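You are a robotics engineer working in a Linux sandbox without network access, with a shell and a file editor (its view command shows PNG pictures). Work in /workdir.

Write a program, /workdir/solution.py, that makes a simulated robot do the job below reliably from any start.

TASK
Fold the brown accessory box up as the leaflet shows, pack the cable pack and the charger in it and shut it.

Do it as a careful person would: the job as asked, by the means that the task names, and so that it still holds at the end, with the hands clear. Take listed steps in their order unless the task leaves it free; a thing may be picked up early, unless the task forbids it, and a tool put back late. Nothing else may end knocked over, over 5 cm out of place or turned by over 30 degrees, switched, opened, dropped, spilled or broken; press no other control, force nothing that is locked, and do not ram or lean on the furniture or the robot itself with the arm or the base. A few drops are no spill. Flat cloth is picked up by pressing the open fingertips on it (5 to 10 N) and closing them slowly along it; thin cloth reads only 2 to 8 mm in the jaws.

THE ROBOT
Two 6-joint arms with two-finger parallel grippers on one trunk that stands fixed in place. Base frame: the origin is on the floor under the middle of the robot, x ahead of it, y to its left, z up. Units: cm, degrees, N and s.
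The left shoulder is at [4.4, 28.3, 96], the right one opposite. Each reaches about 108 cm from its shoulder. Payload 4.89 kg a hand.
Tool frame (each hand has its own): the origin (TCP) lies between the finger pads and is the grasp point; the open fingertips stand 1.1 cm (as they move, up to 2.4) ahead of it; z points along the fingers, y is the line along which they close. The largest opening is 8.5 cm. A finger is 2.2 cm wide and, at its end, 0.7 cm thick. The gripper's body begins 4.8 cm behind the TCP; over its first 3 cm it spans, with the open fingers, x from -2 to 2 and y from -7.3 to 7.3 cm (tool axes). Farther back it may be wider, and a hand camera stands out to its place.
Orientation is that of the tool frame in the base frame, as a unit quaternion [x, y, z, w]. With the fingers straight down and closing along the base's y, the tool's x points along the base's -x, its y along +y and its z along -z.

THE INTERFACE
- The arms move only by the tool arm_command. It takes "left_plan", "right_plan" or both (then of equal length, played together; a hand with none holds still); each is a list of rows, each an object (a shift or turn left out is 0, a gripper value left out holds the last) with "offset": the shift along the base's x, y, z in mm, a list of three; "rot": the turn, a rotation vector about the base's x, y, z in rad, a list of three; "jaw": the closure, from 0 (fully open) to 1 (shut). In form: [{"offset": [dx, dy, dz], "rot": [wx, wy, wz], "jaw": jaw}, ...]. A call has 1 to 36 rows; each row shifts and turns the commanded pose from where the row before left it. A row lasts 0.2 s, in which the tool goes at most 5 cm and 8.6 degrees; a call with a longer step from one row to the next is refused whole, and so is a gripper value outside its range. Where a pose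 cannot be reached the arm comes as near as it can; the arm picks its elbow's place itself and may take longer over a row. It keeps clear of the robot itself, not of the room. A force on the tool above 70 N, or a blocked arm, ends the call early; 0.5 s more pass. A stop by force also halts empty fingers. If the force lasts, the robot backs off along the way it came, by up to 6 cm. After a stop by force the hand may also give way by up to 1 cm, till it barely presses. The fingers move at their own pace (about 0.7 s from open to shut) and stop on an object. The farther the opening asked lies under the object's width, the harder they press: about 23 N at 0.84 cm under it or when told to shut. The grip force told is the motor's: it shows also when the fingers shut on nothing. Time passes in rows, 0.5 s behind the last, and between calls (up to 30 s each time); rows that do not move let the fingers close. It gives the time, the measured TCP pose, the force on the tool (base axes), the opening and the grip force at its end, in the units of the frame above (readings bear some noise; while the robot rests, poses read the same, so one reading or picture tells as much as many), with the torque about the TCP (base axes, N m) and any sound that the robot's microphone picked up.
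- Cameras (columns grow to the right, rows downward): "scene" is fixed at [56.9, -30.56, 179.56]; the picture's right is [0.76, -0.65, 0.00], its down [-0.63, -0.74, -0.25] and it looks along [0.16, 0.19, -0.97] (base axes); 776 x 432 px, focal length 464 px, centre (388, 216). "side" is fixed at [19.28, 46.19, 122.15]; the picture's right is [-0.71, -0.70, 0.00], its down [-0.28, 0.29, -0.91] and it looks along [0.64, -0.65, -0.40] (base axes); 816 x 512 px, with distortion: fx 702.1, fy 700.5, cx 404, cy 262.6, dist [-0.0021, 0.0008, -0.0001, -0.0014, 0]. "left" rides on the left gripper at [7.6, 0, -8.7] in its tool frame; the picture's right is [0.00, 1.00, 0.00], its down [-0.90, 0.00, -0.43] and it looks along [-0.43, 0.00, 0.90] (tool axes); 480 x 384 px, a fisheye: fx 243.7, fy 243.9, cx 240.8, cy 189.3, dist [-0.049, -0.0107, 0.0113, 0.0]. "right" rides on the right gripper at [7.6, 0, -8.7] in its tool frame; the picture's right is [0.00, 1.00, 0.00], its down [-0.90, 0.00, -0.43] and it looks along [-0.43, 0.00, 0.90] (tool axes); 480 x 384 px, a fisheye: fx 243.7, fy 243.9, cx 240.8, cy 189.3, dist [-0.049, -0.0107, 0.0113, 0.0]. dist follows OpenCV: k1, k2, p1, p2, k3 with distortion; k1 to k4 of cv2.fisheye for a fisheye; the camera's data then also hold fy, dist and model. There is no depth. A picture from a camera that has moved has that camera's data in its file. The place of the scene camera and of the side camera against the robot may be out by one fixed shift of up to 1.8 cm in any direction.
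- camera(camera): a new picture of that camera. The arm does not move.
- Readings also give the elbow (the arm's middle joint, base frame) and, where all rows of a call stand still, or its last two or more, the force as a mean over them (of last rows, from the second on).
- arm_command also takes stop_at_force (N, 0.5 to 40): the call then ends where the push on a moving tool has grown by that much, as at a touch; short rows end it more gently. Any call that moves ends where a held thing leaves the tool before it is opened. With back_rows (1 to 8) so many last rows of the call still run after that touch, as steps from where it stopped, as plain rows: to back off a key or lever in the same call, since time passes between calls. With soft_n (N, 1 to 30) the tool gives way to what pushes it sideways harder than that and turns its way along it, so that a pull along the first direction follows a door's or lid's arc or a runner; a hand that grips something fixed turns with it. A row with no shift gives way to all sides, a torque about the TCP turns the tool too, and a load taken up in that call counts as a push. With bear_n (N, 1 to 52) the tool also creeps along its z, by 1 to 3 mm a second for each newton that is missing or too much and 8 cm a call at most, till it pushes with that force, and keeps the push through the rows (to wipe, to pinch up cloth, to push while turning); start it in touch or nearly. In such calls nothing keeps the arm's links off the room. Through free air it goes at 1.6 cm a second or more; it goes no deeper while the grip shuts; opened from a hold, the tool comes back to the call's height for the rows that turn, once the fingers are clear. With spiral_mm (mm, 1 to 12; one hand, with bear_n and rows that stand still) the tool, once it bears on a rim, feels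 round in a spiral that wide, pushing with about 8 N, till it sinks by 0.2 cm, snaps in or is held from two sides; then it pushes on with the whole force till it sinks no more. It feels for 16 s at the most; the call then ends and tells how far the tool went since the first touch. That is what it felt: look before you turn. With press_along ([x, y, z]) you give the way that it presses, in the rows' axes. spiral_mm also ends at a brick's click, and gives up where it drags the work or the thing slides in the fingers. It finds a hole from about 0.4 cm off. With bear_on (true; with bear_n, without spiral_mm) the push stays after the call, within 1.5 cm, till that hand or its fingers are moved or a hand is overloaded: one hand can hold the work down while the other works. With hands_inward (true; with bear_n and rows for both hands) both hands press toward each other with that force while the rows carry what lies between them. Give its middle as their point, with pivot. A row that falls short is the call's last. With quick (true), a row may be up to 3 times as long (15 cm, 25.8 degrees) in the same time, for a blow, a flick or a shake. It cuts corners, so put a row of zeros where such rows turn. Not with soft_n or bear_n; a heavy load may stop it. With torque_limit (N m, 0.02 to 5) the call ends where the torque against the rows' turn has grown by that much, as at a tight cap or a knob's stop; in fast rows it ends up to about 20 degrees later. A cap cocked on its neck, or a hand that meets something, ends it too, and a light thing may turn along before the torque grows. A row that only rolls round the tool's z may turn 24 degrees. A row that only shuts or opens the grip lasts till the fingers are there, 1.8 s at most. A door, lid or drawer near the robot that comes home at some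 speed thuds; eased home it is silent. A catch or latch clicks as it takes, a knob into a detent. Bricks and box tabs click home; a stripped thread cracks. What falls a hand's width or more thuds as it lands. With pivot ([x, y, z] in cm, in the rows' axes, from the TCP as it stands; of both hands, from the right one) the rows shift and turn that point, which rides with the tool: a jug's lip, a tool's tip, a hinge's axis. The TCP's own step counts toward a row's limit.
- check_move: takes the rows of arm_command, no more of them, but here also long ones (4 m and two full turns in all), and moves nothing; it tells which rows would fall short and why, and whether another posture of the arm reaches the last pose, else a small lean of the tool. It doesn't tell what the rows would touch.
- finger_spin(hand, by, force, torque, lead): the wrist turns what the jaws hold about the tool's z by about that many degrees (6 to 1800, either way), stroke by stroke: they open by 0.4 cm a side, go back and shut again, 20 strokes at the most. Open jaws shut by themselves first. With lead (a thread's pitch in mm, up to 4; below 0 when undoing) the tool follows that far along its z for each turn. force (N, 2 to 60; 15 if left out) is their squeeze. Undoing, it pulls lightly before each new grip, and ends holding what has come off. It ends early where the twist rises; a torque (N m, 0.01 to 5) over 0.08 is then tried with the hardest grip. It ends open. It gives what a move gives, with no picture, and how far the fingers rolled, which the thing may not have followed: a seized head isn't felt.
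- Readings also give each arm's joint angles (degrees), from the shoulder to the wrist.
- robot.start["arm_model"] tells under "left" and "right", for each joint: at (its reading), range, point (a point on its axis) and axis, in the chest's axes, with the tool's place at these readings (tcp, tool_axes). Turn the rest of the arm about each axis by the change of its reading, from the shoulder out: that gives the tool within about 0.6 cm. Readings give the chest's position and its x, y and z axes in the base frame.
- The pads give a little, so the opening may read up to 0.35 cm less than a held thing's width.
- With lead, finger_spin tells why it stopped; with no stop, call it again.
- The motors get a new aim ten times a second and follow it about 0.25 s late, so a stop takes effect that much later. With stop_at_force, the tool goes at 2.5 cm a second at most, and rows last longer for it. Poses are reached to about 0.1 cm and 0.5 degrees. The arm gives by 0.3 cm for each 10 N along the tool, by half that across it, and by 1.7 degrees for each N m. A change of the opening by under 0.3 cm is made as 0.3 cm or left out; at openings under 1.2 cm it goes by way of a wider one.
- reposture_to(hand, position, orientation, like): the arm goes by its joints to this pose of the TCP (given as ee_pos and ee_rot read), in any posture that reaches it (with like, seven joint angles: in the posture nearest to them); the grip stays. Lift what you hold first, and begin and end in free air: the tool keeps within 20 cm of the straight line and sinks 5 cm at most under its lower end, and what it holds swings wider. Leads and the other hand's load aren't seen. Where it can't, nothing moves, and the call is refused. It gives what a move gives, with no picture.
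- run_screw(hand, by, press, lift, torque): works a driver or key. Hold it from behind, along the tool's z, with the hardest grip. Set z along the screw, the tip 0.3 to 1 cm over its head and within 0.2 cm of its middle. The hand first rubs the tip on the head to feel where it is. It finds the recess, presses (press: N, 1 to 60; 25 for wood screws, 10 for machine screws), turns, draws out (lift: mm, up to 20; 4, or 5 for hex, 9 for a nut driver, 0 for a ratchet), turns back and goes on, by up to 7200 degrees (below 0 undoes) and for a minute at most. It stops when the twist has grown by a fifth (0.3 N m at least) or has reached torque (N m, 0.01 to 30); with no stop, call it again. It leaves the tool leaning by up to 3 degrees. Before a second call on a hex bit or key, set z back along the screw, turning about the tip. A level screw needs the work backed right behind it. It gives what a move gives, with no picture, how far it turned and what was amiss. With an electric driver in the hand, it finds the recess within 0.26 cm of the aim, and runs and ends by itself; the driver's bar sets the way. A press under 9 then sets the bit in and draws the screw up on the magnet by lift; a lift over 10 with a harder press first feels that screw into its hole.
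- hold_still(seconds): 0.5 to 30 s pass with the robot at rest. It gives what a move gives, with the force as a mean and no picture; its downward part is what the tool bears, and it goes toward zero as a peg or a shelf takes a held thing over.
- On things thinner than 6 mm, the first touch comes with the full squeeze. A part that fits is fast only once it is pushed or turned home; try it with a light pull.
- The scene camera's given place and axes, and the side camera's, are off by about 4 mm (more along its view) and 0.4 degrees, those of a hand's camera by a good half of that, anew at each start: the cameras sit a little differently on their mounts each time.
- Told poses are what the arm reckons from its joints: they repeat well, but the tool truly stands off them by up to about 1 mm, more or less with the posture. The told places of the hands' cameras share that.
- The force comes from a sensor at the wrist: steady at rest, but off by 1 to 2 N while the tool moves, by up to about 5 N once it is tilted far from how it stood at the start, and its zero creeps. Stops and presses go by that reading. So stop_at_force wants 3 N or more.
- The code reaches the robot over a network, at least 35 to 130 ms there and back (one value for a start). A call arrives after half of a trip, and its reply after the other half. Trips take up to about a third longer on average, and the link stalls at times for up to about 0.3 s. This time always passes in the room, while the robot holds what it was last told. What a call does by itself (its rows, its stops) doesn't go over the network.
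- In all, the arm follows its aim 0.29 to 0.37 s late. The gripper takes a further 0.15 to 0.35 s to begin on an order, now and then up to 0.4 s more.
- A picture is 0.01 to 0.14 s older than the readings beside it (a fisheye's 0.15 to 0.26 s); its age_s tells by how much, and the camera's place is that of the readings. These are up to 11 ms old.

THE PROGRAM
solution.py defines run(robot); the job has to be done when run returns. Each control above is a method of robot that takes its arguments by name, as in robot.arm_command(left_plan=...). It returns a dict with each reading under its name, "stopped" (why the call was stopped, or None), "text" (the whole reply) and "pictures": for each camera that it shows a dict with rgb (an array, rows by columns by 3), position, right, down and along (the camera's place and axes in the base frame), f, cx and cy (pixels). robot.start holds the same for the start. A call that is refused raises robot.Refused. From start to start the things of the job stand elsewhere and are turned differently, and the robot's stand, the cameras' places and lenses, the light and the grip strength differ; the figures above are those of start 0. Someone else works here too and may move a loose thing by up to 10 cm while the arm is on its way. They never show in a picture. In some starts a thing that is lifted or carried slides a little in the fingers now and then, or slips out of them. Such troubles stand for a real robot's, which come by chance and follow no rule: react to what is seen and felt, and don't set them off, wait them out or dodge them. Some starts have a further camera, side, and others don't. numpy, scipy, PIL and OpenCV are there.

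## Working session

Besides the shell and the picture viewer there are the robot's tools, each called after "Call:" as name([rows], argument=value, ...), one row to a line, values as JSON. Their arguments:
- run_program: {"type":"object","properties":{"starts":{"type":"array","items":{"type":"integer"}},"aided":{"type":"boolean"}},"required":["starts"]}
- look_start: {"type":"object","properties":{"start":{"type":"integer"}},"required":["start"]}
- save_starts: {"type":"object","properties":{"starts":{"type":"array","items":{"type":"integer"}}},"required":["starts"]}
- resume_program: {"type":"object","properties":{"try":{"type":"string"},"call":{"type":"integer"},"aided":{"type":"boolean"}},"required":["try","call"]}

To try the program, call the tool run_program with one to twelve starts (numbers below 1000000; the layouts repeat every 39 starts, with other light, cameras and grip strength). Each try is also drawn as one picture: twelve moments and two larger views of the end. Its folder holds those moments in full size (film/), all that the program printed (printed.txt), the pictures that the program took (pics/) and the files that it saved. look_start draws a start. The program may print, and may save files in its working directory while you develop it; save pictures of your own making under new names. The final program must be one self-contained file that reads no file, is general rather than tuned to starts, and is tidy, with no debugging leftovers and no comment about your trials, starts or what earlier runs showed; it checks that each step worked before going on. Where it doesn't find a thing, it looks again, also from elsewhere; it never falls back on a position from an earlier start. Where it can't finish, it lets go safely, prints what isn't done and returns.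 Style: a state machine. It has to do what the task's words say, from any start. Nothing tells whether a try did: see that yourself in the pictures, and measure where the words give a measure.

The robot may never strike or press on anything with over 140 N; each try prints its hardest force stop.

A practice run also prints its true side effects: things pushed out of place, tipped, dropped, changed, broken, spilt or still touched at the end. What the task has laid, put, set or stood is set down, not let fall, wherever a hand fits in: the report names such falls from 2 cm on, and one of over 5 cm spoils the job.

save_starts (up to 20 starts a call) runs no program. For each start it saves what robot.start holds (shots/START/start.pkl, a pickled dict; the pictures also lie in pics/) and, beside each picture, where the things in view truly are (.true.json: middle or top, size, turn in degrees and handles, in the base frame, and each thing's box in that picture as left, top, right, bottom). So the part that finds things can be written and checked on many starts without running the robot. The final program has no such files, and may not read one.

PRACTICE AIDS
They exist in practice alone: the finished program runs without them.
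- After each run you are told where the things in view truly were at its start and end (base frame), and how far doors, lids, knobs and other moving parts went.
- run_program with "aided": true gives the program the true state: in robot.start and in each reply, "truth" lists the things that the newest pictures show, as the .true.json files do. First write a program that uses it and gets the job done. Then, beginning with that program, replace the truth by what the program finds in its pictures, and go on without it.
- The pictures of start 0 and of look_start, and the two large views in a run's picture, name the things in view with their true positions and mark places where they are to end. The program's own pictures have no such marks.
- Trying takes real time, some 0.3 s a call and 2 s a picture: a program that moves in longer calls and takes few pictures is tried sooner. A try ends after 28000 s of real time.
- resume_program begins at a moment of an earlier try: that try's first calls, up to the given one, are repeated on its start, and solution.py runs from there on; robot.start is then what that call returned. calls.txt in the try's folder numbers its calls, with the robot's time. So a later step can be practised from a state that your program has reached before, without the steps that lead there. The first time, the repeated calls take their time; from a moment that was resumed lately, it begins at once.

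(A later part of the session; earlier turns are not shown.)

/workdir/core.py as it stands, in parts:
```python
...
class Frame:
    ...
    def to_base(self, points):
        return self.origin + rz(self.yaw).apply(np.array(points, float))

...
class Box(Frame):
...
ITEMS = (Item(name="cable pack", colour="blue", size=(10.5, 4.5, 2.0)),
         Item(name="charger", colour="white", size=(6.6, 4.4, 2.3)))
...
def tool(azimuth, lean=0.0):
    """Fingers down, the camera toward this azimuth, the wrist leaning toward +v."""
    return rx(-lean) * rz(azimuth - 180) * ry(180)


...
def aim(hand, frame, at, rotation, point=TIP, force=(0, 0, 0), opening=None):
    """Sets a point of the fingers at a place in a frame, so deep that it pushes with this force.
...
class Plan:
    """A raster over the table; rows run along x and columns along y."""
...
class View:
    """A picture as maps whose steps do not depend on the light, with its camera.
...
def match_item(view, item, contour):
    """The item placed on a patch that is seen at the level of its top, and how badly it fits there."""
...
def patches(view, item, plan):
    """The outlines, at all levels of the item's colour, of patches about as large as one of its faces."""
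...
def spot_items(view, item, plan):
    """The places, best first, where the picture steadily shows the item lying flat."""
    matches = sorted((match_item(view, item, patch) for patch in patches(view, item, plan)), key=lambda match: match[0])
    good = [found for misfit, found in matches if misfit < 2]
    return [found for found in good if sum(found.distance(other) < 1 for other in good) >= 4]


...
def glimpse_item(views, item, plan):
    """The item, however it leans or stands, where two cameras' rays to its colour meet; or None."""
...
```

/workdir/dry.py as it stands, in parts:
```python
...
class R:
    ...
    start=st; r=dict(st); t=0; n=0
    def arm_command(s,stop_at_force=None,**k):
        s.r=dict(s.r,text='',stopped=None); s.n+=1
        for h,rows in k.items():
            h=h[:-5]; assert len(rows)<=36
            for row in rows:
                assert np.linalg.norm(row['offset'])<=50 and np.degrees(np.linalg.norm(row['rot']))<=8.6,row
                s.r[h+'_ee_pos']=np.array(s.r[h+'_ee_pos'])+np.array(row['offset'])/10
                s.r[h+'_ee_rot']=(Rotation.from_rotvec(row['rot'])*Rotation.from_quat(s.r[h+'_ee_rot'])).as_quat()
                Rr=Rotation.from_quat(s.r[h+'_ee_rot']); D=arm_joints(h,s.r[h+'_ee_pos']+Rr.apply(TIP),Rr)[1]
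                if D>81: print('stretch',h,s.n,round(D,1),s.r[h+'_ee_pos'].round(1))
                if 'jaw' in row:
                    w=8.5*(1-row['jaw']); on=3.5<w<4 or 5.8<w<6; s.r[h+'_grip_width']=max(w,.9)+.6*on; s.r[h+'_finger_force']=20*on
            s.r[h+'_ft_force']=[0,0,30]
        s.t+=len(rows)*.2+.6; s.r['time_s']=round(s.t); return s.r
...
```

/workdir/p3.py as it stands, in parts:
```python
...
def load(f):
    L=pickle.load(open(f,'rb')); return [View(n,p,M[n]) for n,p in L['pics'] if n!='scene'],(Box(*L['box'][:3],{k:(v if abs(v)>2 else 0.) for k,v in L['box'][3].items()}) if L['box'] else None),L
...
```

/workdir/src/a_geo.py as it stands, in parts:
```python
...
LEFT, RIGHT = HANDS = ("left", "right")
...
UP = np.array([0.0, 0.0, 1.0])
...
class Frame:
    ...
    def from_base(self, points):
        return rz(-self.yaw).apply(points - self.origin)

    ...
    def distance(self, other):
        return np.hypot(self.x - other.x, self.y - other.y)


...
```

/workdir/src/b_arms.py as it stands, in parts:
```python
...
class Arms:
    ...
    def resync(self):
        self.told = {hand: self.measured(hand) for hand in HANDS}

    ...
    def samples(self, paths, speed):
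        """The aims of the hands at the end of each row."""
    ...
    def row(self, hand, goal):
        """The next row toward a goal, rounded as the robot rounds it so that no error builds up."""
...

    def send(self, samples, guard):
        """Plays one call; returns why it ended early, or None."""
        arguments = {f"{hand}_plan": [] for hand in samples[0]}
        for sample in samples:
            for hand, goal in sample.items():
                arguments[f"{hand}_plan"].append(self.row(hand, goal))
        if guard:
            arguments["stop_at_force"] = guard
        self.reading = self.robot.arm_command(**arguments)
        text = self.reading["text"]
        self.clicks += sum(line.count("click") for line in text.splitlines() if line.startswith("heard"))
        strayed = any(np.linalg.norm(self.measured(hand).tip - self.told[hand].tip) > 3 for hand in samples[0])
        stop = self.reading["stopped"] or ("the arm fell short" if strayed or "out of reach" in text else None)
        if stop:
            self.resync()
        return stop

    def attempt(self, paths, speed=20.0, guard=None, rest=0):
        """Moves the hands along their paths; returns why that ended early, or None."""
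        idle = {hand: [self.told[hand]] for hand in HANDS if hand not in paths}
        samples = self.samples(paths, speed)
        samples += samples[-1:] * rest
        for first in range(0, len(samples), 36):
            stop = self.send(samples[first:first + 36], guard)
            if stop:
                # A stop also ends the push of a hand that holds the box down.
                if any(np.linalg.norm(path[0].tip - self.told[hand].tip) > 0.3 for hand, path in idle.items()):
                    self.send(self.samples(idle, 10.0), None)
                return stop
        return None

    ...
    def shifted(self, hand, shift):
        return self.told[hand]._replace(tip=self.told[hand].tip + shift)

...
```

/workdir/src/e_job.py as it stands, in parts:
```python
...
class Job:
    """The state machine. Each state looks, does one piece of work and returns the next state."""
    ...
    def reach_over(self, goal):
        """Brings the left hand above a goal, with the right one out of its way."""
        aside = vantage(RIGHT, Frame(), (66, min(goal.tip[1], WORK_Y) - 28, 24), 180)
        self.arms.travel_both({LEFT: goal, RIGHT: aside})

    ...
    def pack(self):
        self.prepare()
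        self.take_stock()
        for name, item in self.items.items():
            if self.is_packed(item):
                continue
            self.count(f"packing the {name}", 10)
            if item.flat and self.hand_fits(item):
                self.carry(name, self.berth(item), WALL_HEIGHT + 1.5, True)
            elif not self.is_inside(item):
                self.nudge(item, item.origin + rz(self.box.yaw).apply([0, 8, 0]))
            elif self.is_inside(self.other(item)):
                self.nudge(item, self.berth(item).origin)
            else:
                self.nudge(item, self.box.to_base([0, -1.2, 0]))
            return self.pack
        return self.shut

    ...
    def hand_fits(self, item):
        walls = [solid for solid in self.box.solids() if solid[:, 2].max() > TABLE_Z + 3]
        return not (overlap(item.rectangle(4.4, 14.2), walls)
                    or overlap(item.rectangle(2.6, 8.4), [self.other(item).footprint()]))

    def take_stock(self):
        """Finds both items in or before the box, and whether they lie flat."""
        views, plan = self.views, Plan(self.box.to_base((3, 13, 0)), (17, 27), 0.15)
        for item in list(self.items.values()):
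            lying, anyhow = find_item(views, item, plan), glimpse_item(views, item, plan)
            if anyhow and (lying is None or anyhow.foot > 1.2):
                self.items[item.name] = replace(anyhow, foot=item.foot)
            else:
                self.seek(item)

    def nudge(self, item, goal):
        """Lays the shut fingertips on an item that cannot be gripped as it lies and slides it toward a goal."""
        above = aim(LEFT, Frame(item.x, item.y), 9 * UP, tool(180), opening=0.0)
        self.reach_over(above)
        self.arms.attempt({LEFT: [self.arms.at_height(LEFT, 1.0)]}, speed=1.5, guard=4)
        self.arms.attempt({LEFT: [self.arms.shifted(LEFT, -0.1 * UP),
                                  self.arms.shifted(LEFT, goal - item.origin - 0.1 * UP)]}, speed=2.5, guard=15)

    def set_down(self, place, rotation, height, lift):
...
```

```bash
cd /workdir && cat src/dbg_truth.py src/dbg_cmp.py src/dbg_resume.py src/dbg_state.py src/dbg_drop.py; tail -30 solution.py | head -5; ls runs | tail
```

```text
# ---- practice only
import pickle, re
_N={'front wall':'front','wall top':'top','inner wall':'inner','back wall':'back','lid':'lid','lid flap':'flap'}
for _a,_b in(('left','far'),('right','near')):
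    _N.update({_a+' side':_b+' side',_a+' lid wing':_b+' wing',_a+' front ear':_b+' front ear',_a+' back ear':_b+' back ear'})
_PIV={'back wall':(0,-8.15),'front wall':(0,8.15),'left side':(10.15,0),'right side':(-10.15,0)}
_T={}; _n=[0]; _log=open('log.txt','w'); _A={}
def _eat(rep):
    t={x['name'].replace('brown accessory box ','').replace('brown accessory ',''):x for x in rep.get('truth') or []}; _T.update(t); return t
def _short(n): return ''.join(w[0] for w in n.split()) if ' ' in n else n
def _changes(A):
    now={_short(v):round(_T[k]['now']) for k,v in _N.items() if k in _T}
    if 'box' in _T: now['box']=(*_T['box']['centre'][:2],_T['box']['yaw'],_T['box']['tilt'])
    for k in('cable pack','charger'):
        if k in _T: now[k[:3]]=(*_T[k]['centre'],_T[k]['yaw'],_T[k]['tilt'])
    s=' '.join(f'{k}={v}' for k,v in now.items() if A.get(k,0)!=v).replace(', ',','); A.update(now); return s
def _tbox(t):
    A=[];B=[]
    if 'box' in t: A.append((0,0));B.append(t['box']['centre'][:2])
    for k,p in _PIV.items():
        if k in t: A.append(p);B.append(t[k]['pivot'][:2])
    for k,p in(('lid',(0,-13.45)),('lid flap',(0,-28.76))):
        if k in t and t[k]['pivot'][2]<74.5: A.append(p);B.append(t[k]['pivot'][:2])
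    if len(A)<2: return _tbox(_T)
    A=np.array(A,float);B=np.array(B);a0,b0=A.mean(0),B.mean(0);M=(A-a0).T@(B-b0)
    a=np.degrees(np.arctan2(M[0,1]-M[1,0],M[0,0]+M[1,1]));o=b0-rz(a).apply(np.r_[a0,0])[:2]
    return Box(o[0],o[1],a).bent({v:_T[k]['now'] for k,v in _N.items() if k in _T})
class _Robot:
    def __init__(s,r): s.r=r; s.start=r.start; s.Refused=r.Refused; s.t={}; s.pics=[]; s.n=0
    def note(s,rep,tag):
        import inspect
        s.n+=1; s.flush(); _eat(rep); s.time=rep['time_s']
        who='/'.join(f.function for f in inspect.stack()[3:9][::-1] if f.function not in('send','attempt','together','move','run','_run'))[-40:]
        f=lambda v,n=1:','.join('%.*f'%(n,x) for x in v)
        o=''
        for h in HANDS:
            tip=np.array(rep[h+'_ee_pos'])+Rotation.from_quat(rep[h+'_ee_rot']).apply(TIP)
            if _job and _job[0].box: tip=_job[0].box.from_base(tip)
            o+=f" {h[0].upper() if h in tag else h[0]}({f(tip)}) F{f(rep[h+'_ft_force'],0)} w{rep[h+'_grip_width']:.1f}" if h in tag else f" {h[0]}F{f(rep[h+'_ft_force'],0)}"
        extra=[l for l in rep['text'].split('\n') if not l.startswith(('left_','right_','left joints','right joints','chest','time_s','stops so far')) and 'as was asked' not in l]
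        print(s.n,rep['time_s'],who,o,_changes(_A),' | '.join(extra)[:200],file=_log,flush=True); return rep
    def flush(s):
        if s.pics:
            b=_tbox(s.t) if 'box' in _T else None
            pickle.dump(dict(pics=s.pics,box=b and (b.x,b.y,b.yaw,b.angles),items={k:_T[k] for k in('cable pack','charger') if k in _T},seen=list(s.t)),open('look%03d.pkl'%(s.n-1),'wb'))
        s.pics=[]; s.t={}
    def arm_command(s,**k): return s.note(s.r.arm_command(**k),' '.join(k))
    def hold_still(s,**k): return s.note(s.r.hold_still(**k),'')
    def camera(s,camera):
        s.n+=1; rep=s.r.camera(camera=camera); s.t.update(_eat(rep)); s.pics.append((camera,rep['pictures'][camera])); return rep
_job=[]; _run=run; _init=Job.__init__
def _ini(s,robot): _init(s,robot); _job.append(s)
Job.__init__=_ini
def run(robot):
    r=_Robot(robot); _eat(robot.start)
    try: _run(r)
    finally: r.n+=1; r.flush()
_B={}
def _cmp(s,tag,panels=()):
    r=s.eyes.robot
    if 'box' not in _T:
        print(r.n,r.time,tag,'%.1f,%.1f,%.0f'%(s.box.x,s.box.y,s.box.yaw),'s%.2f'%support(s.views,s.box)*(tag=='look'),' '.join(f'{_short(n)}{s.box.angles[n]:.0f}' for n in panels if s.box.angles[n]),file=_log); return
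    t=_tbox(r.t); b=s.box; c=_changes(_B)
    e=' '.join(f'{_short(n)}{b.angles[n]-t.angles[n]:+.0f}' for n in panels if abs(b.angles[n]-t.angles[n])>2.5)
    sup=support(s.views,b) if tag=='look' else 1
    bad=b.distance(t)>.15 or abs(wrapped(b.yaw-t.yaw))>.5 or e or sup<.8
    print(r.n,r.time,tag,c,f'ERR({b.x-t.x:.2f},{b.y-t.y:.2f},{wrapped(b.yaw-t.yaw):.1f}) s{sup:.2f} {e}',file=_log)
    if bad: print(r.n,tag,f'ERR({b.x-t.x:.2f},{b.y-t.y:.2f},{wrapped(b.yaw-t.yaw):.1f}) s{sup:.2f} {e}')
_look,_hold=Job.look,Job.hold
def look(s,*p,**k): _look(s,*p,**k); _cmp(s,'look',p)
def hold(s,*p,**k): _hold(s,*p,**k); _cmp(s,'held')
Job.look,Job.hold=look,hold
def _survey(s):
    v=s.eyes.take(LEFT,RIGHT,'scene'); s.box=_tbox(s.robot_t()) if hasattr(s,'robot_t') else _tbox(s.eyes.robot.t)
    for it in ITEMS:
        if it.name in _T:
            t=_T[it.name]; s.items[it.name]=replace(it,x=t['centre'][0],y=t['centre'][1],yaw=t['yaw']+90,foot=t['foot_top_z'][0]-74)
    s.work=Frame(s.box.x,s.box.y,0); s.backdrop=s.box.x+25
    return getattr(s,_STATE)
Job.survey=_survey
def _survey2(s):
    st=_survey(s); s.box=s.box.bent({k:0. for k,v in s.box.angles.items() if abs(v)<3})
    if s.box.angles['front']>80: s.box=s.box.bent({k:90. for k in [*EAR.values(),*SIDE.values(),'top','inner'] if not s.box.angles[k]})
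    V=s.overlook(s.facing(),(-3,9,19),(-3,-16,19),(90,270))+s.overlook(s.facing(),(2.5,10.5,21),(2.5,-10.5,21))
    s.box=fit_box(V,s.box,(8,5,3,3,2),True); return st
Job.survey=_survey2
_STATE='pack'
_DROPS={'cable pack':[12,9,6,3],'charger':[11,8.7,7,4]}
_sd=Job.set_down
def set_down(s,place,rotation,height,lift):
    D=_DROPS[place.name]; it=s.items[place.name]
    if D and s.box.from_base(it.origin)[1]>D[0]+2:
        v=D.pop(0); a=s.arms.at_height(LEFT,height+lift); b=aim(LEFT,place,(height+lift)*UP,rotation)
        va,vb=(s.box.from_base(x.tip)[1] for x in(a,b)); f=(va-v)/(va-vb)
        s.arms.move(LEFT,a,Aim(a.tip+f*(b.tip-a.tip),from_attitude(attitude(a.rotation)*(1-f)+f*attitude(b.rotation)),None),speed=15)
        s.arms.grip(LEFT,6.5); raise Fault(f'test drop at {v}')
    return _sd(s,place,rotation,height,lift)
Job.set_down=set_down
_ts=Job.take_stock
def take_stock(s):
    _ts(s); o=''
    for n,i in s.items.items():
        t=_T[n]; k=(*t['centre'],t['tilt'])
        if _B.get(n)!=k: o+=f" {n[:3]} true{s.box.from_base(np.array(t['centre'])).round(1).tolist()} yaw{t['yaw']:.0f} tilt{t['tilt']} seen{s.box.from_base(i.origin)[:2].round(1).tolist()} flat{i.flat:d}"
        _B[n]=k
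    print(s.eyes.robot.n,o.replace(', ',','))
Job.take_stock=take_stock
Job.shut=lambda s:None
    return getattr(s,_STATE)
Job.survey=_survey
def _survey2(s):
    st=_survey(s); s.box=s.box.bent({k:0. for k,v in s.box.angles.items() if abs(v)<3})
    if s.box.angles['front']>80: s.box=s.box.bent({k:90. for k in [*EAR.values(),*SIDE.values(),'top','inner'] if not s.box.angles[k]})
039_start0
039_start2
040_start0
040_start2
041_start0
042_start42
042_start44
042_start64
042_start69
042_start73
```

Call:
resume_program(try="runs/042_start73", call=228, aided=true)

```text
start 73: the program ran to its end; ended at 707 s after 79 calls; force stops 0; side effects: cable pack was let fall 4 cm into its place; picture: runs/043_start73/film.png
truly, at the start (base frame, cm): brown accessory box middle [84.6, -11.8, 74.1], turned 160.0 degrees; cable pack middle [86.3, 17.2, 75.0], turned 77.0 degrees; brown accessory box inside top [84.5, -11.9, 74.3], turned 160.0 degrees; charger middle [95.9, 30.2, 75.1], turned 59.0 degrees; brown accessory box right lid wing middle [66.3, -28.0, 74.1], turned to 0.0 degrees (shut 90.0, open 0.0); brown accessory box right back ear middle [68.9, -17.6, 74.1], turned to 0.0 degrees (shut 90.0, open 0.0); brown accessory box right side middle [72.5, -7.4, 74.1], turned to 0.0 degrees (shut 90.0, open 0.0); brown accessory box right front ear middle [76.2, 2.7, 74.1], turned to -0.0 degrees (shut 90.0, open 0.0); brown accessory box lid middle [77.5, -31.6, 74.1], turned to 0.0 degrees (shut 90.0, open 0.0); brown accessory box back wall middle [81.0, -21.9, 74.1], turned to -0.0 degrees (shut 90.0, open 0.0); brown accessory box lid flap middle [74.2, -40.9, 74.1], turned to 0.0 degrees (shut 90.0, open 0.0)
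truly, at the end (base frame, cm): brown accessory box middle [73.6, -6.7, 74.1], turned 180.0 degrees; cable pack middle [73.4, 5.5, 78.0], turned 33.0 degrees; brown accessory box inside top [73.6, -6.9, 74.3], turned 180.0 degrees; charger middle [87.7, 29.5, 75.1], turned 91.0 degrees; brown accessory box wall top middle [73.6, 1.2, 79.5], turned to 89.5 degrees (shut 90.0, open 0.0); brown accessory box front wall middle [73.6, 1.5, 76.8], turned to 89.5 degrees (shut 90.0, open 0.0); brown accessory box inner wall middle [73.6, 0.8, 76.9], turned to 89.7 degrees (shut 90.0, open 0.0); brown accessory box left back ear middle [80.7, -14.8, 76.8], turned to 84.8 degrees (shut 90.0, open 0.0); brown accessory box left front ear middle [80.9, 1.1, 76.8], turned to 89.6 degrees (shut 90.0, open 0.0); brown accessory box right back ear middle [66.3, -14.7, 76.8], turned to 84.7 degrees (shut 90.0, open 0.0); brown accessory box right front ear middle [66.4, 1.2, 76.8], turned to 89.6 degrees (shut 90.0, open 0.0); brown accessory box back wall middle [73.5, -17.5, 74.1], turned to 0.0 degrees (shut 90.0, open 0.0); brown accessory box left side middle [83.7, -6.8, 76.8], turned to 90.0 degrees (shut 90.0, open 0.0); brown accessory box left lid wing middle [82.8, -28.2, 76.2], turned to 97.2 degrees (shut 90.0, open 0.0); brown accessory box lid middle [73.4, -27.8, 74.1], turned to -0.0 degrees (shut 90.0, open 0.0); brown accessory box right side middle [63.4, -6.6, 76.8], turned to 90.0 degrees (shut 90.0, open 0.0)
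truly, parts that move: brown accessory box right lid wing turns from 90 (shut) to 0 (open) degrees: 0 at the start, 0 to 164.6 on the way, 96.7 at the end; brown accessory box right back ear turns from 90 (shut) to 0 (open) degrees: 0 at the start, -70 to 145.1 on the way, 84.7 at the end; brown accessory box right side turns from 90 (shut) to 0 (open) degrees: 0 at the start, 0 to 158.3 on the way, 90 at the end; brown accessory box right front ear turns from 90 (shut) to 0 (open) degrees: -0 at the start, -70.1 to 145.3 on the way, 89.6 at the end; brown accessory box lid turns from 90 (shut) to 0 (open) degrees: 0 at the start, -0.1 to 0.1 on the way, -0 at the end; brown accessory box back wall turns from 90 (shut) to 0 (open) degrees: -0 at the start, -0.1 to -0 on the way, 0 at the end; brown accessory box lid flap turns from 90 (shut) to 0 (open) degrees: 0 at the start, 0 to 116.6 on the way, 59.6 at the end; brown accessory box left lid wing turns from 90 (shut) to 0 (open) degrees: 0 at the start, 0 to 165.1 on the way, 97.2 at the end
12 look ERR(0.10,0.04,-0.2) s0.77 
12  cab true[2.6,30.1,1.0] yaw90 tilt0 seen[2.6,30.1] flat1 cha true[13.7,36.2,1.1] yaw91 tilt0 seen[13.5,36.2] flat1
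pack: test drop at 12
24 look ERR(0.10,0.06,-0.1) s0.74 
24  cab true[-0.5,12.1,4.0] yaw32 tilt35 seen[-0.3,12.1] flat0
30 look ERR(0.10,0.03,-0.1) s0.74 
30 
36 look ERR(0.07,0.04,-0.1) s0.75 
36 
42 look ERR(0.10,0.05,-0.2) s0.74 
42 
48 look ERR(0.11,0.05,-0.1) s0.74 
48 
54 look ERR(0.08,0.04,-0.1) s0.74 
54  cab true[-0.4,12.1,4.0] yaw32 tilt35 seen[-0.2,12.1] flat0
60 look ERR(0.10,0.06,-0.1) s0.74 
60 
66 look ERR(0.12,0.03,-0.1) s0.74 
66 
72 look ERR(0.12,0.04,-0.1) s0.74 
72 
78 look ERR(0.12,0.04,-0.1) s0.75 
78 
Not done: packing the cable pack failed 10 times
```

```bash
cd /workdir && sed -n 12,34p runs/043_start73/log.txt | cut -c1-260; ls runs/043_start73/pics | head -20
```

```text
21 566.9 <module>/let_go  L(-0.5,12.0,19.9) F1,0,-1 w6.5 R(-7.3,-28.0,20.0) F1,-0,0 w8.5  
22 569.6 look/look/overlook/travel_both  L(2.5,10.5,21.0) F0,0,-1 w8.5 R(2.5,-10.5,21.0) F1,-0,-0 w8.5  
24 569.6 look flap=60 cab=(73.3,5.5,78.0,32.0,35) ERR(0.10,0.06,-0.1) s0.74 
25 573.0 pack/nudge/reach_over/travel_both  L(-0.3,12.2,9.9) F0,0,1 w0.0 R(-7.4,-28.0,23.9) F1,0,0 w8.5  
26 577.1 pack/nudge  L(-0.2,12.2,5.5) F-0,0,0 w0.0 rF1,-0,-0  
27 581.4 pack/nudge  L(-0.2,20.2,5.4) F0,-0,-0 w0.0 rF1,-0,-0  
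28 584.6 look/look/overlook/travel_both  L(2.4,10.5,21.0) F0,1,-0 w8.5 R(2.5,-10.5,21.0) F1,0,-0 w8.5  
30 584.6 look  ERR(0.10,0.03,-0.1) s0.74 
31 588.2 pack/nudge/reach_over/travel_both  L(-0.3,12.1,10.0) F0,0,0 w0.0 R(-7.4,-27.9,24.0) F1,-1,0 w8.5  
32 592.5 pack/nudge  L(-0.3,12.1,5.6) F0,0,0 w0.0 rF1,-1,0  
33 596.8 pack/nudge  L(-0.3,20.1,5.5) F-0,-0,-1 w0.0 rF1,-1,0  
34 599.9 look/look/overlook/travel_both  L(2.5,10.5,21.0) F0,0,-0 w8.5 R(2.4,-10.5,21.0) F0,-0,-0 w8.5  
36 599.9 look  ERR(0.07,0.04,-0.1) s0.75 
37 603.5 pack/nudge/reach_over/travel_both  L(-0.2,12.1,10.0) F0,-0,0 w0.0 R(-7.4,-27.9,24.0) F1,-0,-1 w8.5  
38 607.7 pack/nudge  L(-0.2,12.1,5.6) F1,0,1 w0.0 rF1,-1,-1  
39 611.8 pack/nudge  L(-0.2,20.1,5.4) F0,-1,0 w0.0 rF1,-1,-1  
40 615.0 look/look/overlook/travel_both  L(2.5,10.5,21.0) F-0,-0,-0 w8.5 R(2.5,-10.5,21.0) F1,-0,-1 w8.5  
42 615.0 look  ERR(0.10,0.05,-0.2) s0.74 
43 618.2 pack/nudge/reach_over/travel_both  L(-0.3,12.1,10.0) F0,-0,1 w0.0 R(-7.4,-28.0,24.0) F0,0,-0 w8.5  
44 622.2 pack/nudge  L(-0.3,12.0,5.6) F1,-1,0 w0.0 rF0,-0,-0  
45 626.3 pack/nudge  L(-0.3,20.0,5.5) F1,0,0 w0.0 rF0,-0,0  
46 629.5 look/look/overlook/travel_both  L(2.5,10.5,21.1) F0,1,-1 w8.5 R(2.5,-10.5,21.0) F-0,-1,-0 w8.5  
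48 629.5 look  ERR(0.11,0.05,-0.1) s0.74 
273_left.json
273_left.png
274_right.json
274_right.png
275_scene.json
275_scene.png
277_left.json
277_left.png
278_right.json
278_right.png
280_left.json
280_left.png
281_right.json
281_right.png
283_left.json
283_left.png
284_right.json
284_right.png
286_left.json
286_left.png
```

```bash
cd /workdir && python -c "
from PIL import Image
a=Image.open('runs/043_start73/pics/286_left.png');b=Image.open('runs/043_start73/pics/287_left.png') if 0 else None
import glob
fs=sorted(glob.glob('runs/043_start73/pics/*.png'));print(fs[9:13])
ims=[Image.open(f) for f in fs[10:12]]
m=Image.new('RGB',(960,384));[m.paste(i,(480*k,0)) for k,i in enumerate(ims)];m.save('/tmp/m.png')"; grep -n "" runs/043_start73/calls.txt | sed -n 252,258p | cut -c1-300
```

```text
['runs/043_start73/pics/286_left.png', 'runs/043_start73/pics/296_left.png', 'runs/043_start73/pics/297_right.png', 'runs/043_start73/pics/302_left.png']
252:252 569.8 s camera
253:253 573.0 s arm_command
254:254 577.1 s arm_command
255:255 581.4 s arm_command
256:256 584.6 s arm_command
257:257 584.6 s camera
258:258 584.7 s camera
```

View /tmp/m.png

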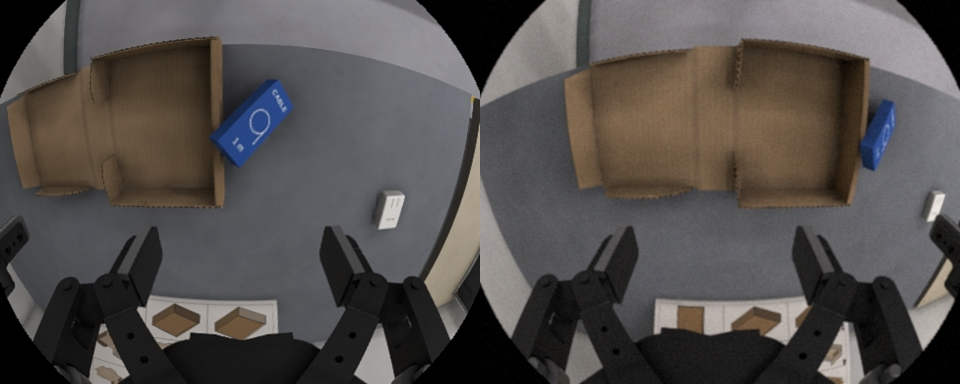

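```bash
cd /workdir && python - <<'E'
import re
p='src/b_arms.py'; s=open(p).read()
s=s.replace('''    def send(self, samples, guard):
        """Plays one call; returns why it ended early, or None."""
        arguments = {f"{hand}_plan": [] for hand in samples[0]}
        for sample in samples:
            for hand, goal in sample.items():
                arguments[f"{hand}_plan"].append(self.row(hand, goal))
        if guard:
            arguments["stop_at_force"] = guard
        self.reading = self.robot.arm_command(**arguments)
''','''    def send(self, samples, **options):
        """Plays one call; returns why it ended early, or None."""
        plans = {f"{hand}_plan": [self.row(hand, sample[hand]) for sample in samples] for hand in samples[0]}
        self.reading = self.robot.arm_command(**plans, **options)
''')
s=s.replace('''    def attempt(self, paths, speed=20.0, guard=None, rest=0):''','''    def attempt(self, paths, speed=20.0, rest=0, **options):''')
s=s.replace('''self.send(samples[first:first + 36], guard)''','''self.send(samples[first:first + 36], **options)''')
s=s.replace('''self.send(self.samples(idle, 10.0), None)''','''self.send(self.samples(idle, 10.0))''')
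s=s.replace('guard=','stop_at_force=')
open(p,'w').write(s)
for p in('src/d_moves.py','src/e_job.py'):
    s=open(p).read(); s=s.replace('guard=','stop_at_force='); open(p,'w').write(s)
p='src/e_job.py'; s=open(p).read()
s=s.replace('''        self.arms.attempt({LEFT: [self.arms.shifted(LEFT, -0.1 * UP),
                                  self.arms.shifted(LEFT, goal - item.origin - 0.1 * UP)]}, speed=2.5, stop_at_force=15)
''','''        self.arms.attempt({LEFT: [self.arms.shifted(LEFT, goal - item.origin)]}, speed=1.5, bear_n=4)
        self.arms.resync()
''')
open(p,'w').write(s)
E
grep -n "guard" src/*.py; grep -n "stop_at_force\|bear" dry.py | head; ./build.sh dbg_truth.py dbg_cmp.py dbg_resume.py dbg_state.py dbg_drop.py
```

```text
src/b_arms.py:228:    def lower(self, hand, goal, guarded_from):
src/b_arms.py:230:        brink = goal._replace(tip=np.array([*goal.tip[:2], TABLE_Z + guarded_from]))
32:    def arm_command(s,stop_at_force=None,**k):
```

Call:
resume_program(try="runs/042_start73", call=228, aided=true)

```text
start 73: the program ran to its end; ended at 721 s after 79 calls; force stops 0; side effects: cable pack was let fall 4 cm into its place; picture: runs/044_start73/film.png
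truly, at the start (base frame, cm): brown accessory box middle [84.6, -11.8, 74.1], turned 160.0 degrees; cable pack middle [86.3, 17.2, 75.0], turned 77.0 degrees; brown accessory box inside top [84.5, -11.9, 74.3], turned 160.0 degrees; charger middle [95.9, 30.2, 75.1], turned 59.0 degrees; brown accessory box right lid wing middle [66.3, -28.0, 74.1], turned to 0.0 degrees (shut 90.0, open 0.0); brown accessory box right back ear middle [68.9, -17.6, 74.1], turned to 0.0 degrees (shut 90.0, open 0.0); brown accessory box right side middle [72.5, -7.4, 74.1], turned to 0.0 degrees (shut 90.0, open 0.0); brown accessory box right front ear middle [76.2, 2.7, 74.1], turned to -0.0 degrees (shut 90.0, open 0.0); brown accessory box lid middle [77.5, -31.6, 74.1], turned to 0.0 degrees (shut 90.0, open 0.0); brown accessory box back wall middle [81.0, -21.9, 74.1], turned to -0.0 degrees (shut 90.0, open 0.0); brown accessory box lid flap middle [74.2, -40.9, 74.1], turned to 0.0 degrees (shut 90.0, open 0.0)
truly, at the end (base frame, cm): brown accessory box middle [73.6, -6.7, 74.1], turned 180.0 degrees; cable pack middle [73.5, 5.6, 78.0], turned 33.0 degrees; brown accessory box inside top [73.6, -6.8, 74.3], turned 180.0 degrees; charger middle [87.7, 29.5, 75.1], turned 91.0 degrees; brown accessory box wall top middle [73.6, 1.2, 79.5], turned to 89.5 degrees (shut 90.0, open 0.0); brown accessory box front wall middle [73.6, 1.5, 76.8], turned to 89.5 degrees (shut 90.0, open 0.0); brown accessory box inner wall middle [73.6, 0.8, 76.9], turned to 89.7 degrees (shut 90.0, open 0.0); brown accessory box left back ear middle [80.7, -14.8, 76.8], turned to 84.8 degrees (shut 90.0, open 0.0); brown accessory box right back ear middle [66.3, -14.7, 76.8], turned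 to 84.7 degrees (shut 90.0, open 0.0); brown accessory box right front ear middle [66.4, 1.2, 76.8], turned to 89.6 degrees (shut 90.0, open 0.0); brown accessory box back wall middle [73.5, -17.5, 74.1], turned to 0.0 degrees (shut 90.0, open 0.0); brown accessory box left side middle [83.7, -6.8, 76.8], turned to 90.0 degrees (shut 90.0, open 0.0); brown accessory box left lid wing middle [82.8, -28.2, 76.2], turned to 97.2 degrees (shut 90.0, open 0.0); brown accessory box lid middle [73.4, -27.8, 74.1], turned to -0.0 degrees (shut 90.0, open 0.0); brown accessory box right side middle [63.4, -6.6, 76.8], turned to 90.0 degrees (shut 90.0, open 0.0); brown accessory box right lid wing middle [63.9, -28.1, 76.2], turned to 96.7 degrees (shut 90.0, open 0.0)
truly, parts that move: brown accessory box right lid wing turns from 90 (shut) to 0 (open) degrees: 0 at the start, 0 to 96.7 on the way, 96.7 at the end; brown accessory box right back ear turns from 90 (shut) to 0 (open) degrees: 0 at the start, 0 to 84.7 on the way, 84.7 at the end; brown accessory box right side turns from 90 (shut) to 0 (open) degrees: 0 at the start, 0 to 90 on the way, 90 at the end; brown accessory box right front ear turns from 90 (shut) to 0 (open) degrees: -0 at the start, -0 to 89.6 on the way, 89.6 at the end; brown accessory box lid turns from 90 (shut) to 0 (open) degrees: 0 at the start, 0 to 0 on the way, -0 at the end; brown accessory box back wall turns from 90 (shut) to 0 (open) degrees: -0 at the start, -0 to -0 on the way, 0 at the end; brown accessory box lid flap turns from 90 (shut) to 0 (open) degrees: 0 at the start, 0 to 59.6 on the way, 59.6 at the end; brown accessory box wall top turns from 90 (shut) to 0 (open) degrees: 89.6 at the start, 89.5 to 89.6 on the way, 89.5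 at the end
12  cab true[2.5,30.1,1.0] yaw90 tilt0 seen[2.6,30.1] flat1 cha true[13.7,36.3,1.1] yaw91 tilt0 seen[13.5,36.2] flat1
pack: test drop at 12
24  cab true[-0.4,12.2,4.0] yaw32 tilt35 seen[-0.2,12.1] flat0
30 
36 
42 
48 
54 
60 
66  cab true[-0.3,12.2,4.0] yaw33 tilt35 seen[-0.2,12.0] flat0
72 
78 
Not done: packing the cable pack failed 10 times
```

```bash
cd /workdir && sed -n 14,22p runs/044_start73/log.txt | cut -c1-360
```

```text
24 569.1 look cab=(73.4,5.6,78.0,32.0,35) ERR(0.10,0.07,-0.2) s0.84 
25 572.8 pack/nudge/reach_over/travel_both  L(-0.2,12.2,9.9) F1,-0,0 w0.0 R(-7.4,-28.0,24.0) F1,-0,-0 w8.5  
26 576.9 pack/nudge  L(-0.2,12.2,5.5) F-0,1,2 w0.0 rF0,0,-0 cab=(73.4,5.5,78.0,32.0,35) 
27 583.0 pack/nudge  L(-0.2,20.2,1.3) F-0,0,0 w0.0 rF1,0,-0 cab=(73.4,5.6,78.0,32.0,35) 
28 586.1 look/look/overlook/travel_both  L(2.5,10.4,21.1) F-0,0,-1 w8.5 R(2.5,-10.5,21.0) F1,0,0 w8.5  
30 586.1 look  ERR(0.09,0.07,-0.2) s0.85 
31 589.5 pack/nudge/reach_over/travel_both  L(-0.3,12.0,10.1) F0,-0,0 w0.0 R(-7.4,-27.9,24.0) F1,-0,0 w8.5  
32 593.6 pack/nudge  L(-0.3,12.0,5.6) F1,0,2 w0.0 rF1,-0,-0 cab=(73.4,5.6,78.0,33.0,35) 
33 599.7 pack/nudge  L(-0.2,20.1,1.4) F0,-0,1 w0.0 rF1,-0,0  
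```

```bash
cd /workdir && python - <<'E'
p='src/e_job.py'; s=open(p).read()
s=s.replace('''            if item.flat and self.hand_fits(item):
''','''            if not item.flat:
                self.rake(item)
            elif self.hand_fits(item):
''')
s=s.replace('''    def nudge(self, item, goal):''','''    def rake(self, item):
        """Draws an item that rests on or against the front wall away from it, so that it lies down."""
        u, v, _ = self.box.from_base(item.origin)
        path = [aim(LEFT, self.box, (u, 7.8 + np.sign(v - 7.8) * away, height), tool(90), opening=3.0)
                for away, height in ((-6, 6), (2, 6), (2, 3))]
        self.reach_over(path[0])
        self.arms.attempt({LEFT: path}, speed=2, stop_at_force=6)
        self.arms.attempt({LEFT: [self.arms.shifted(LEFT, (path[1].tip - path[0].tip) / 2)]}, speed=2, stop_at_force=10)

    def nudge(self, item, goal):''')
open(p,'w').write(s)
E
./build.sh dbg_truth.py dbg_cmp.py dbg_resume.py dbg_state.py dbg_drop.py
```

```text
(no output)
```

Call:
resume_program(try="runs/042_start73", call=228, aided=true)

```text
start 73: the program ran to its end; ended at 894 s after 144 calls; force stops 0; side effects: ab charger was dropped, not set down; charger was let fall 7 cm into its place; picture: runs/045_start73/film.png
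truly, at the start (base frame, cm): brown accessory box middle [84.6, -11.8, 74.1], turned 160.0 degrees; cable pack middle [86.3, 17.2, 75.0], turned 77.0 degrees; brown accessory box inside top [84.5, -11.9, 74.3], turned 160.0 degrees; charger middle [95.9, 30.2, 75.1], turned 59.0 degrees; brown accessory box right lid wing middle [66.3, -28.0, 74.1], turned to 0.0 degrees (shut 90.0, open 0.0); brown accessory box right back ear middle [68.9, -17.6, 74.1], turned to 0.0 degrees (shut 90.0, open 0.0); brown accessory box right side middle [72.5, -7.4, 74.1], turned to 0.0 degrees (shut 90.0, open 0.0); brown accessory box right front ear middle [76.2, 2.7, 74.1], turned to -0.0 degrees (shut 90.0, open 0.0); brown accessory box lid middle [77.5, -31.6, 74.1], turned to 0.0 degrees (shut 90.0, open 0.0); brown accessory box back wall middle [81.0, -21.9, 74.1], turned to -0.0 degrees (shut 90.0, open 0.0); brown accessory box lid flap middle [74.2, -40.9, 74.1], turned to 0.0 degrees (shut 90.0, open 0.0)
truly, at the end (base frame, cm): brown accessory box middle [73.6, -6.7, 74.1], turned 180.0 degrees; cable pack middle [71.6, -6.4, 75.3], turned 179.0 degrees; brown accessory box inside top [73.6, -6.9, 74.3], turned 180.0 degrees; charger middle [80.9, 4.3, 75.1], turned 84.0 degrees; brown accessory box wall top middle [73.6, 1.2, 79.5], turned to 89.5 degrees (shut 90.0, open 0.0); brown accessory box front wall middle [73.6, 1.5, 76.8], turned to 89.5 degrees (shut 90.0, open 0.0); brown accessory box inner wall middle [73.6, 0.8, 76.8], turned to 89.7 degrees (shut 90.0, open 0.0); brown accessory box left back ear middle [80.7, -14.8, 76.8], turned to 84.8 degrees (shut 90.0, open 0.0); brown accessory box right back ear middle [66.3, -14.7, 76.8], turned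 to 84.7 degrees (shut 90.0, open 0.0); brown accessory box right front ear middle [66.4, 1.2, 76.8], turned to 89.6 degrees (shut 90.0, open 0.0); brown accessory box back wall middle [73.5, -17.5, 74.2], turned to 0.0 degrees (shut 90.0, open 0.0); brown accessory box left side middle [83.7, -6.8, 76.8], turned to 90.0 degrees (shut 90.0, open 0.0); brown accessory box left lid wing middle [82.8, -28.2, 76.2], turned to 97.2 degrees (shut 90.0, open 0.0); brown accessory box lid middle [73.4, -27.8, 74.2], turned to -0.0 degrees (shut 90.0, open 0.0); brown accessory box right side middle [63.4, -6.6, 76.8], turned to 90.0 degrees (shut 90.0, open 0.0); brown accessory box right lid wing middle [63.9, -28.1, 76.2], turned to 96.7 degrees (shut 90.0, open 0.0)
truly, parts that move: brown accessory box right lid wing turns from 90 (shut) to 0 (open) degrees: 0 at the start, 0 to 96.7 on the way, 96.7 at the end; brown accessory box right back ear turns from 90 (shut) to 0 (open) degrees: 0 at the start, 0 to 84.7 on the way, 84.7 at the end; brown accessory box right side turns from 90 (shut) to 0 (open) degrees: 0 at the start, 0 to 90 on the way, 90 at the end; brown accessory box right front ear turns from 90 (shut) to 0 (open) degrees: -0 at the start, -0 to 89.6 on the way, 89.6 at the end; brown accessory box lid turns from 90 (shut) to 0 (open) degrees: 0 at the start, -0.1 to 0 on the way, -0 at the end; brown accessory box back wall turns from 90 (shut) to 0 (open) degrees: -0 at the start, -0 to 0.1 on the way, 0 at the end; brown accessory box lid flap turns from 90 (shut) to 0 (open) degrees: 0 at the start, 0 to 59.6 on the way, 59.6 at the end; brown accessory box wall top turns from 90 (shut) to 0 (open) degrees: 89.6 at the start, 89.5 to 89.6 on the way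, 89.5 at the end
12  cab true[2.6,30.1,1.0] yaw90 tilt0 seen[2.6,30.2] flat1 cha true[13.7,36.3,1.1] yaw91 tilt0 seen[13.4,36.2] flat1
pack: test drop at 12
24  cab true[-0.4,12.2,4.0] yaw33 tilt35 seen[-0.2,12.1] flat0
31  cab true[4.1,16.7,1.0] yaw-137 tilt180 seen[4.1,16.6] flat1
pack: test drop at 9
43  cab true[0.1,9.8,5.1] yaw-174 tilt126 seen[0.6,9.5] flat0
49  cab true[-1.1,19.9,1.0] yaw-179 tilt0 seen[-1.0,19.9] flat1
pack: test drop at 6
61  cab true[-2.1,5.4,4.8] yaw180 tilt48 seen[-1.7,6.0] flat0
68  cab true[-2.0,0.2,1.3] yaw179 tilt0 seen[-2.1,0.1] flat1
pack: test drop at 11
80 look ERR(0.16,0.05,-0.5) s0.85 
80  cha true[7.0,11.0,1.1] yaw84 tilt0 seen[6.3,11.1] flat0
87 
94 
101 
108 
115 
122 
129 
136 
143 
Not done: packing the charger failed 10 times
```

```bash
cd /workdir && ls runs/045_start73/*.pkl | tr '\n' ' '; cat > p7.py <<'E'
import sys,pickle
from core import *
from PIL import Image
d=pickle.load(open(sys.argv[1],'rb'))
V=[View(n,p,np.zeros(6)) for n,p in d['pics']]
b=Box(*d['box'])
plan=Plan(b.to_base((3, 13, 0)), (17, 27), 0.15)
for it in ITEMS:
    print(it.name,d['items'][it.name]['centre'])
    for v in V: print(v.name,[(round(s.x,1),round(s.y,1)) for s in spot_items(v,it,plan)][:3], sorted(round(match_item(v,it,p)[0],1) for p in patches(v,it,plan))[:6])
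    print(glimpse_item(V,it,plan))
Image.fromarray(np.hstack([p['rgb'] for n,p in d['pics']][:2])).save('/tmp/m.png')
E
python p7.py runs/045_start73/look080.pkl; sed -n 60,72p runs/045_start73/log.txt | cut -c1-200
```

```text
runs/045_start73/look003.pkl runs/045_start73/look006.pkl runs/045_start73/look009.pkl runs/045_start73/look012.pkl runs/045_start73/look014.pkl runs/045_start73/look024.pkl runs/045_start73/look031.pkl runs/045_start73/look033.pkl runs/045_start73/look043.pkl runs/045_start73/look049.pkl runs/045_start73/look051.pkl runs/045_start73/look061.pkl runs/045_start73/look068.pkl runs/045_start73/look070.pkl runs/045_start73/look080.pkl runs/045_start73/look087.pkl runs/045_start73/look094.pkl runs/045_start73/look101.pkl runs/045_start73/look108.pkl runs/045_start73/look115.pkl runs/045_start73/look122.pkl runs/045_start73/look129.pkl runs/045_start73/look136.pkl runs/045_start73/look143.pkl cable pack [71.6, -6.4, 75.3]
left [(np.float64(71.6), np.float64(-6.7)), (np.float64(71.6), np.float64(-6.6)), (np.float64(71.6), np.float64(-6.7))] [np.float64(0.3), np.float64(0.3), np.float64(0.3), np.float64(0.3), np.float64(0.3), np.float64(0.3)]
right [(np.float64(71.7), np.float64(-6.5)), (np.float64(71.7), np.float64(-6.6)), (np.float64(71.8), np.float64(-6.6))] [np.float64(0.3), np.float64(0.3), np.float64(0.3), np.float64(0.4), np.float64(0.4), np.float64(0.4)]
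Item(x=np.float64(71.60940848881194), y=np.float64(-6.608064509425547), yaw=0.0, name='cable pack', colour='blue', size=(10.5, 4.5, 2.0), foot=np.float64(-0.25), flat=False)
charger [80.9, 4.3, 75.1]
left [(np.float64(80.7), np.float64(4.3)), (np.float64(80.6), np.float64(4.3)), (np.float64(80.6), np.float64(4.3))] [np.float64(0.9), np.float64(0.9), np.float64(0.9), np.float64(0.9), np.float64(1.0), np.float64(1.0)]
right [] [np.float64(2.2), np.float64(2.3), np.float64(2.3), np.float64(2.3), np.float64(2.4), np.float64(2.4)]
Item(x=np.float64(80.61204572052125), y=np.float64(4.465037711654436), yaw=0.0, name='charger', colour='white', size=(6.6, 4.4, 2.3), foot=np.float64(0.20000000000000018), flat=False)
78 695.0 look/look/overlook/travel_both  L(2.5,10.5,20.9) F0,-0,-0 w8.5 R(2.5,-10.5,21.0) F1,-0,-0 w8.5  
80 695.0 look cha=(80.9,4.3,75.1,84.0,0) ERR(0.16,0.05,-0.5) s0.85 
81 699.9 pack/rake/reach_over/travel_both  L(6.4,1.8,9.9) F0,-0,0 w3.0 R(-7.3,-28.0,24.0) F1,0,-0 w8.5  
82 707.9 pack/rake  L(6.3,9.8,4.1) F-0,0,0 w3.0 rF1,0,-0  
83 709.2 pack/rake  L(6.3,9.8,2.9) F-0,-0,1 w3.0 rF1,0,-0  
84 711.9 pack/rake  L(6.3,13.8,2.9) F0,-1,-0 w3.0 rF0,0,-0  
85 716.6 look/look/overlook/travel_both  L(2.5,10.5,21.0) F0,0,-0 w8.5 R(2.5,-10.5,21.0) F0,0,0 w8.5  
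87 716.6 look  ERR(0.11,0.05,-0.2) s0.85 
88 721.0 pack/rake/reach_over/travel_both  L(6.5,1.8,9.9) F1,1,-0 w3.0 R(-7.3,-28.0,23.9) F0,-0,0 w8.5  
89 728.9 pack/rake  L(6.5,9.8,4.4) F1,0,0 w3.0 rF0,-0,-0  
90 730.4 pack/rake  L(6.6,9.8,3.0) F0,-0,0 w3.0 rF0,-0,-0  
91 733.4 pack/rake  L(6.6,13.8,2.9) F-1,-0,0 w3.0 rF0,-0,-0  
92 738.1 look/look/overlook/travel_both  L(2.5,10.5,20.9) F0,0,-1 w8.5 R(2.5,-10.5,21.0) F1,-1,0 w8.5  
```

View /tmp/m.png

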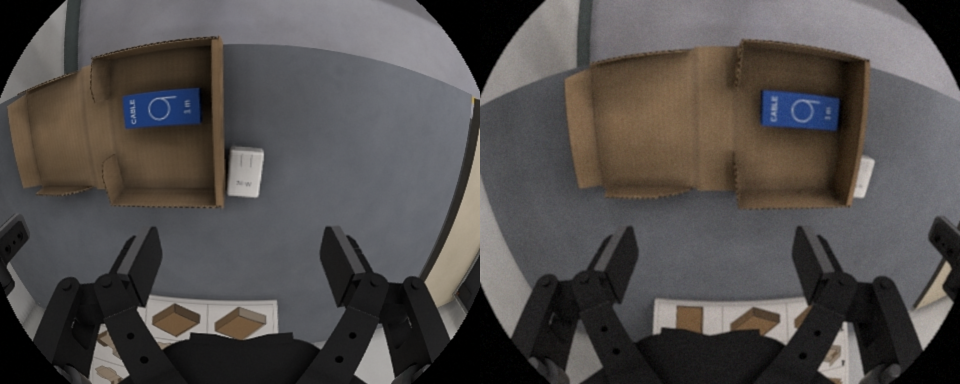

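```bash
cd /workdir && python - <<'E'
p='src/e_job.py'; s=open(p).read()
s=s.replace('''            if anyhow and (lying is None or anyhow.foot > 1.2):
''','''            raked_in_vain = anyhow and not item.flat and item.distance(anyhow) < 1
            if anyhow and (lying is None or anyhow.foot > 1.2 and not raked_in_vain):
''')
open(p,'w').write(s)
E
sed -i "s/^_DROPS=.*/_DROPS={'cable pack':[7.5,4,2],'charger':[11,9.5,8.7,7,5.5,4]}/" src/dbg_drop.py; cat >> src/dbg_drop.py <<'E'
_cnt=Job.count
Job.count=lambda s,w,most=4:_cnt(s,w,most+10)
E
./build.sh dbg_truth.py dbg_cmp.py dbg_resume.py dbg_state.py dbg_drop.py
```

```text
(no output)
```

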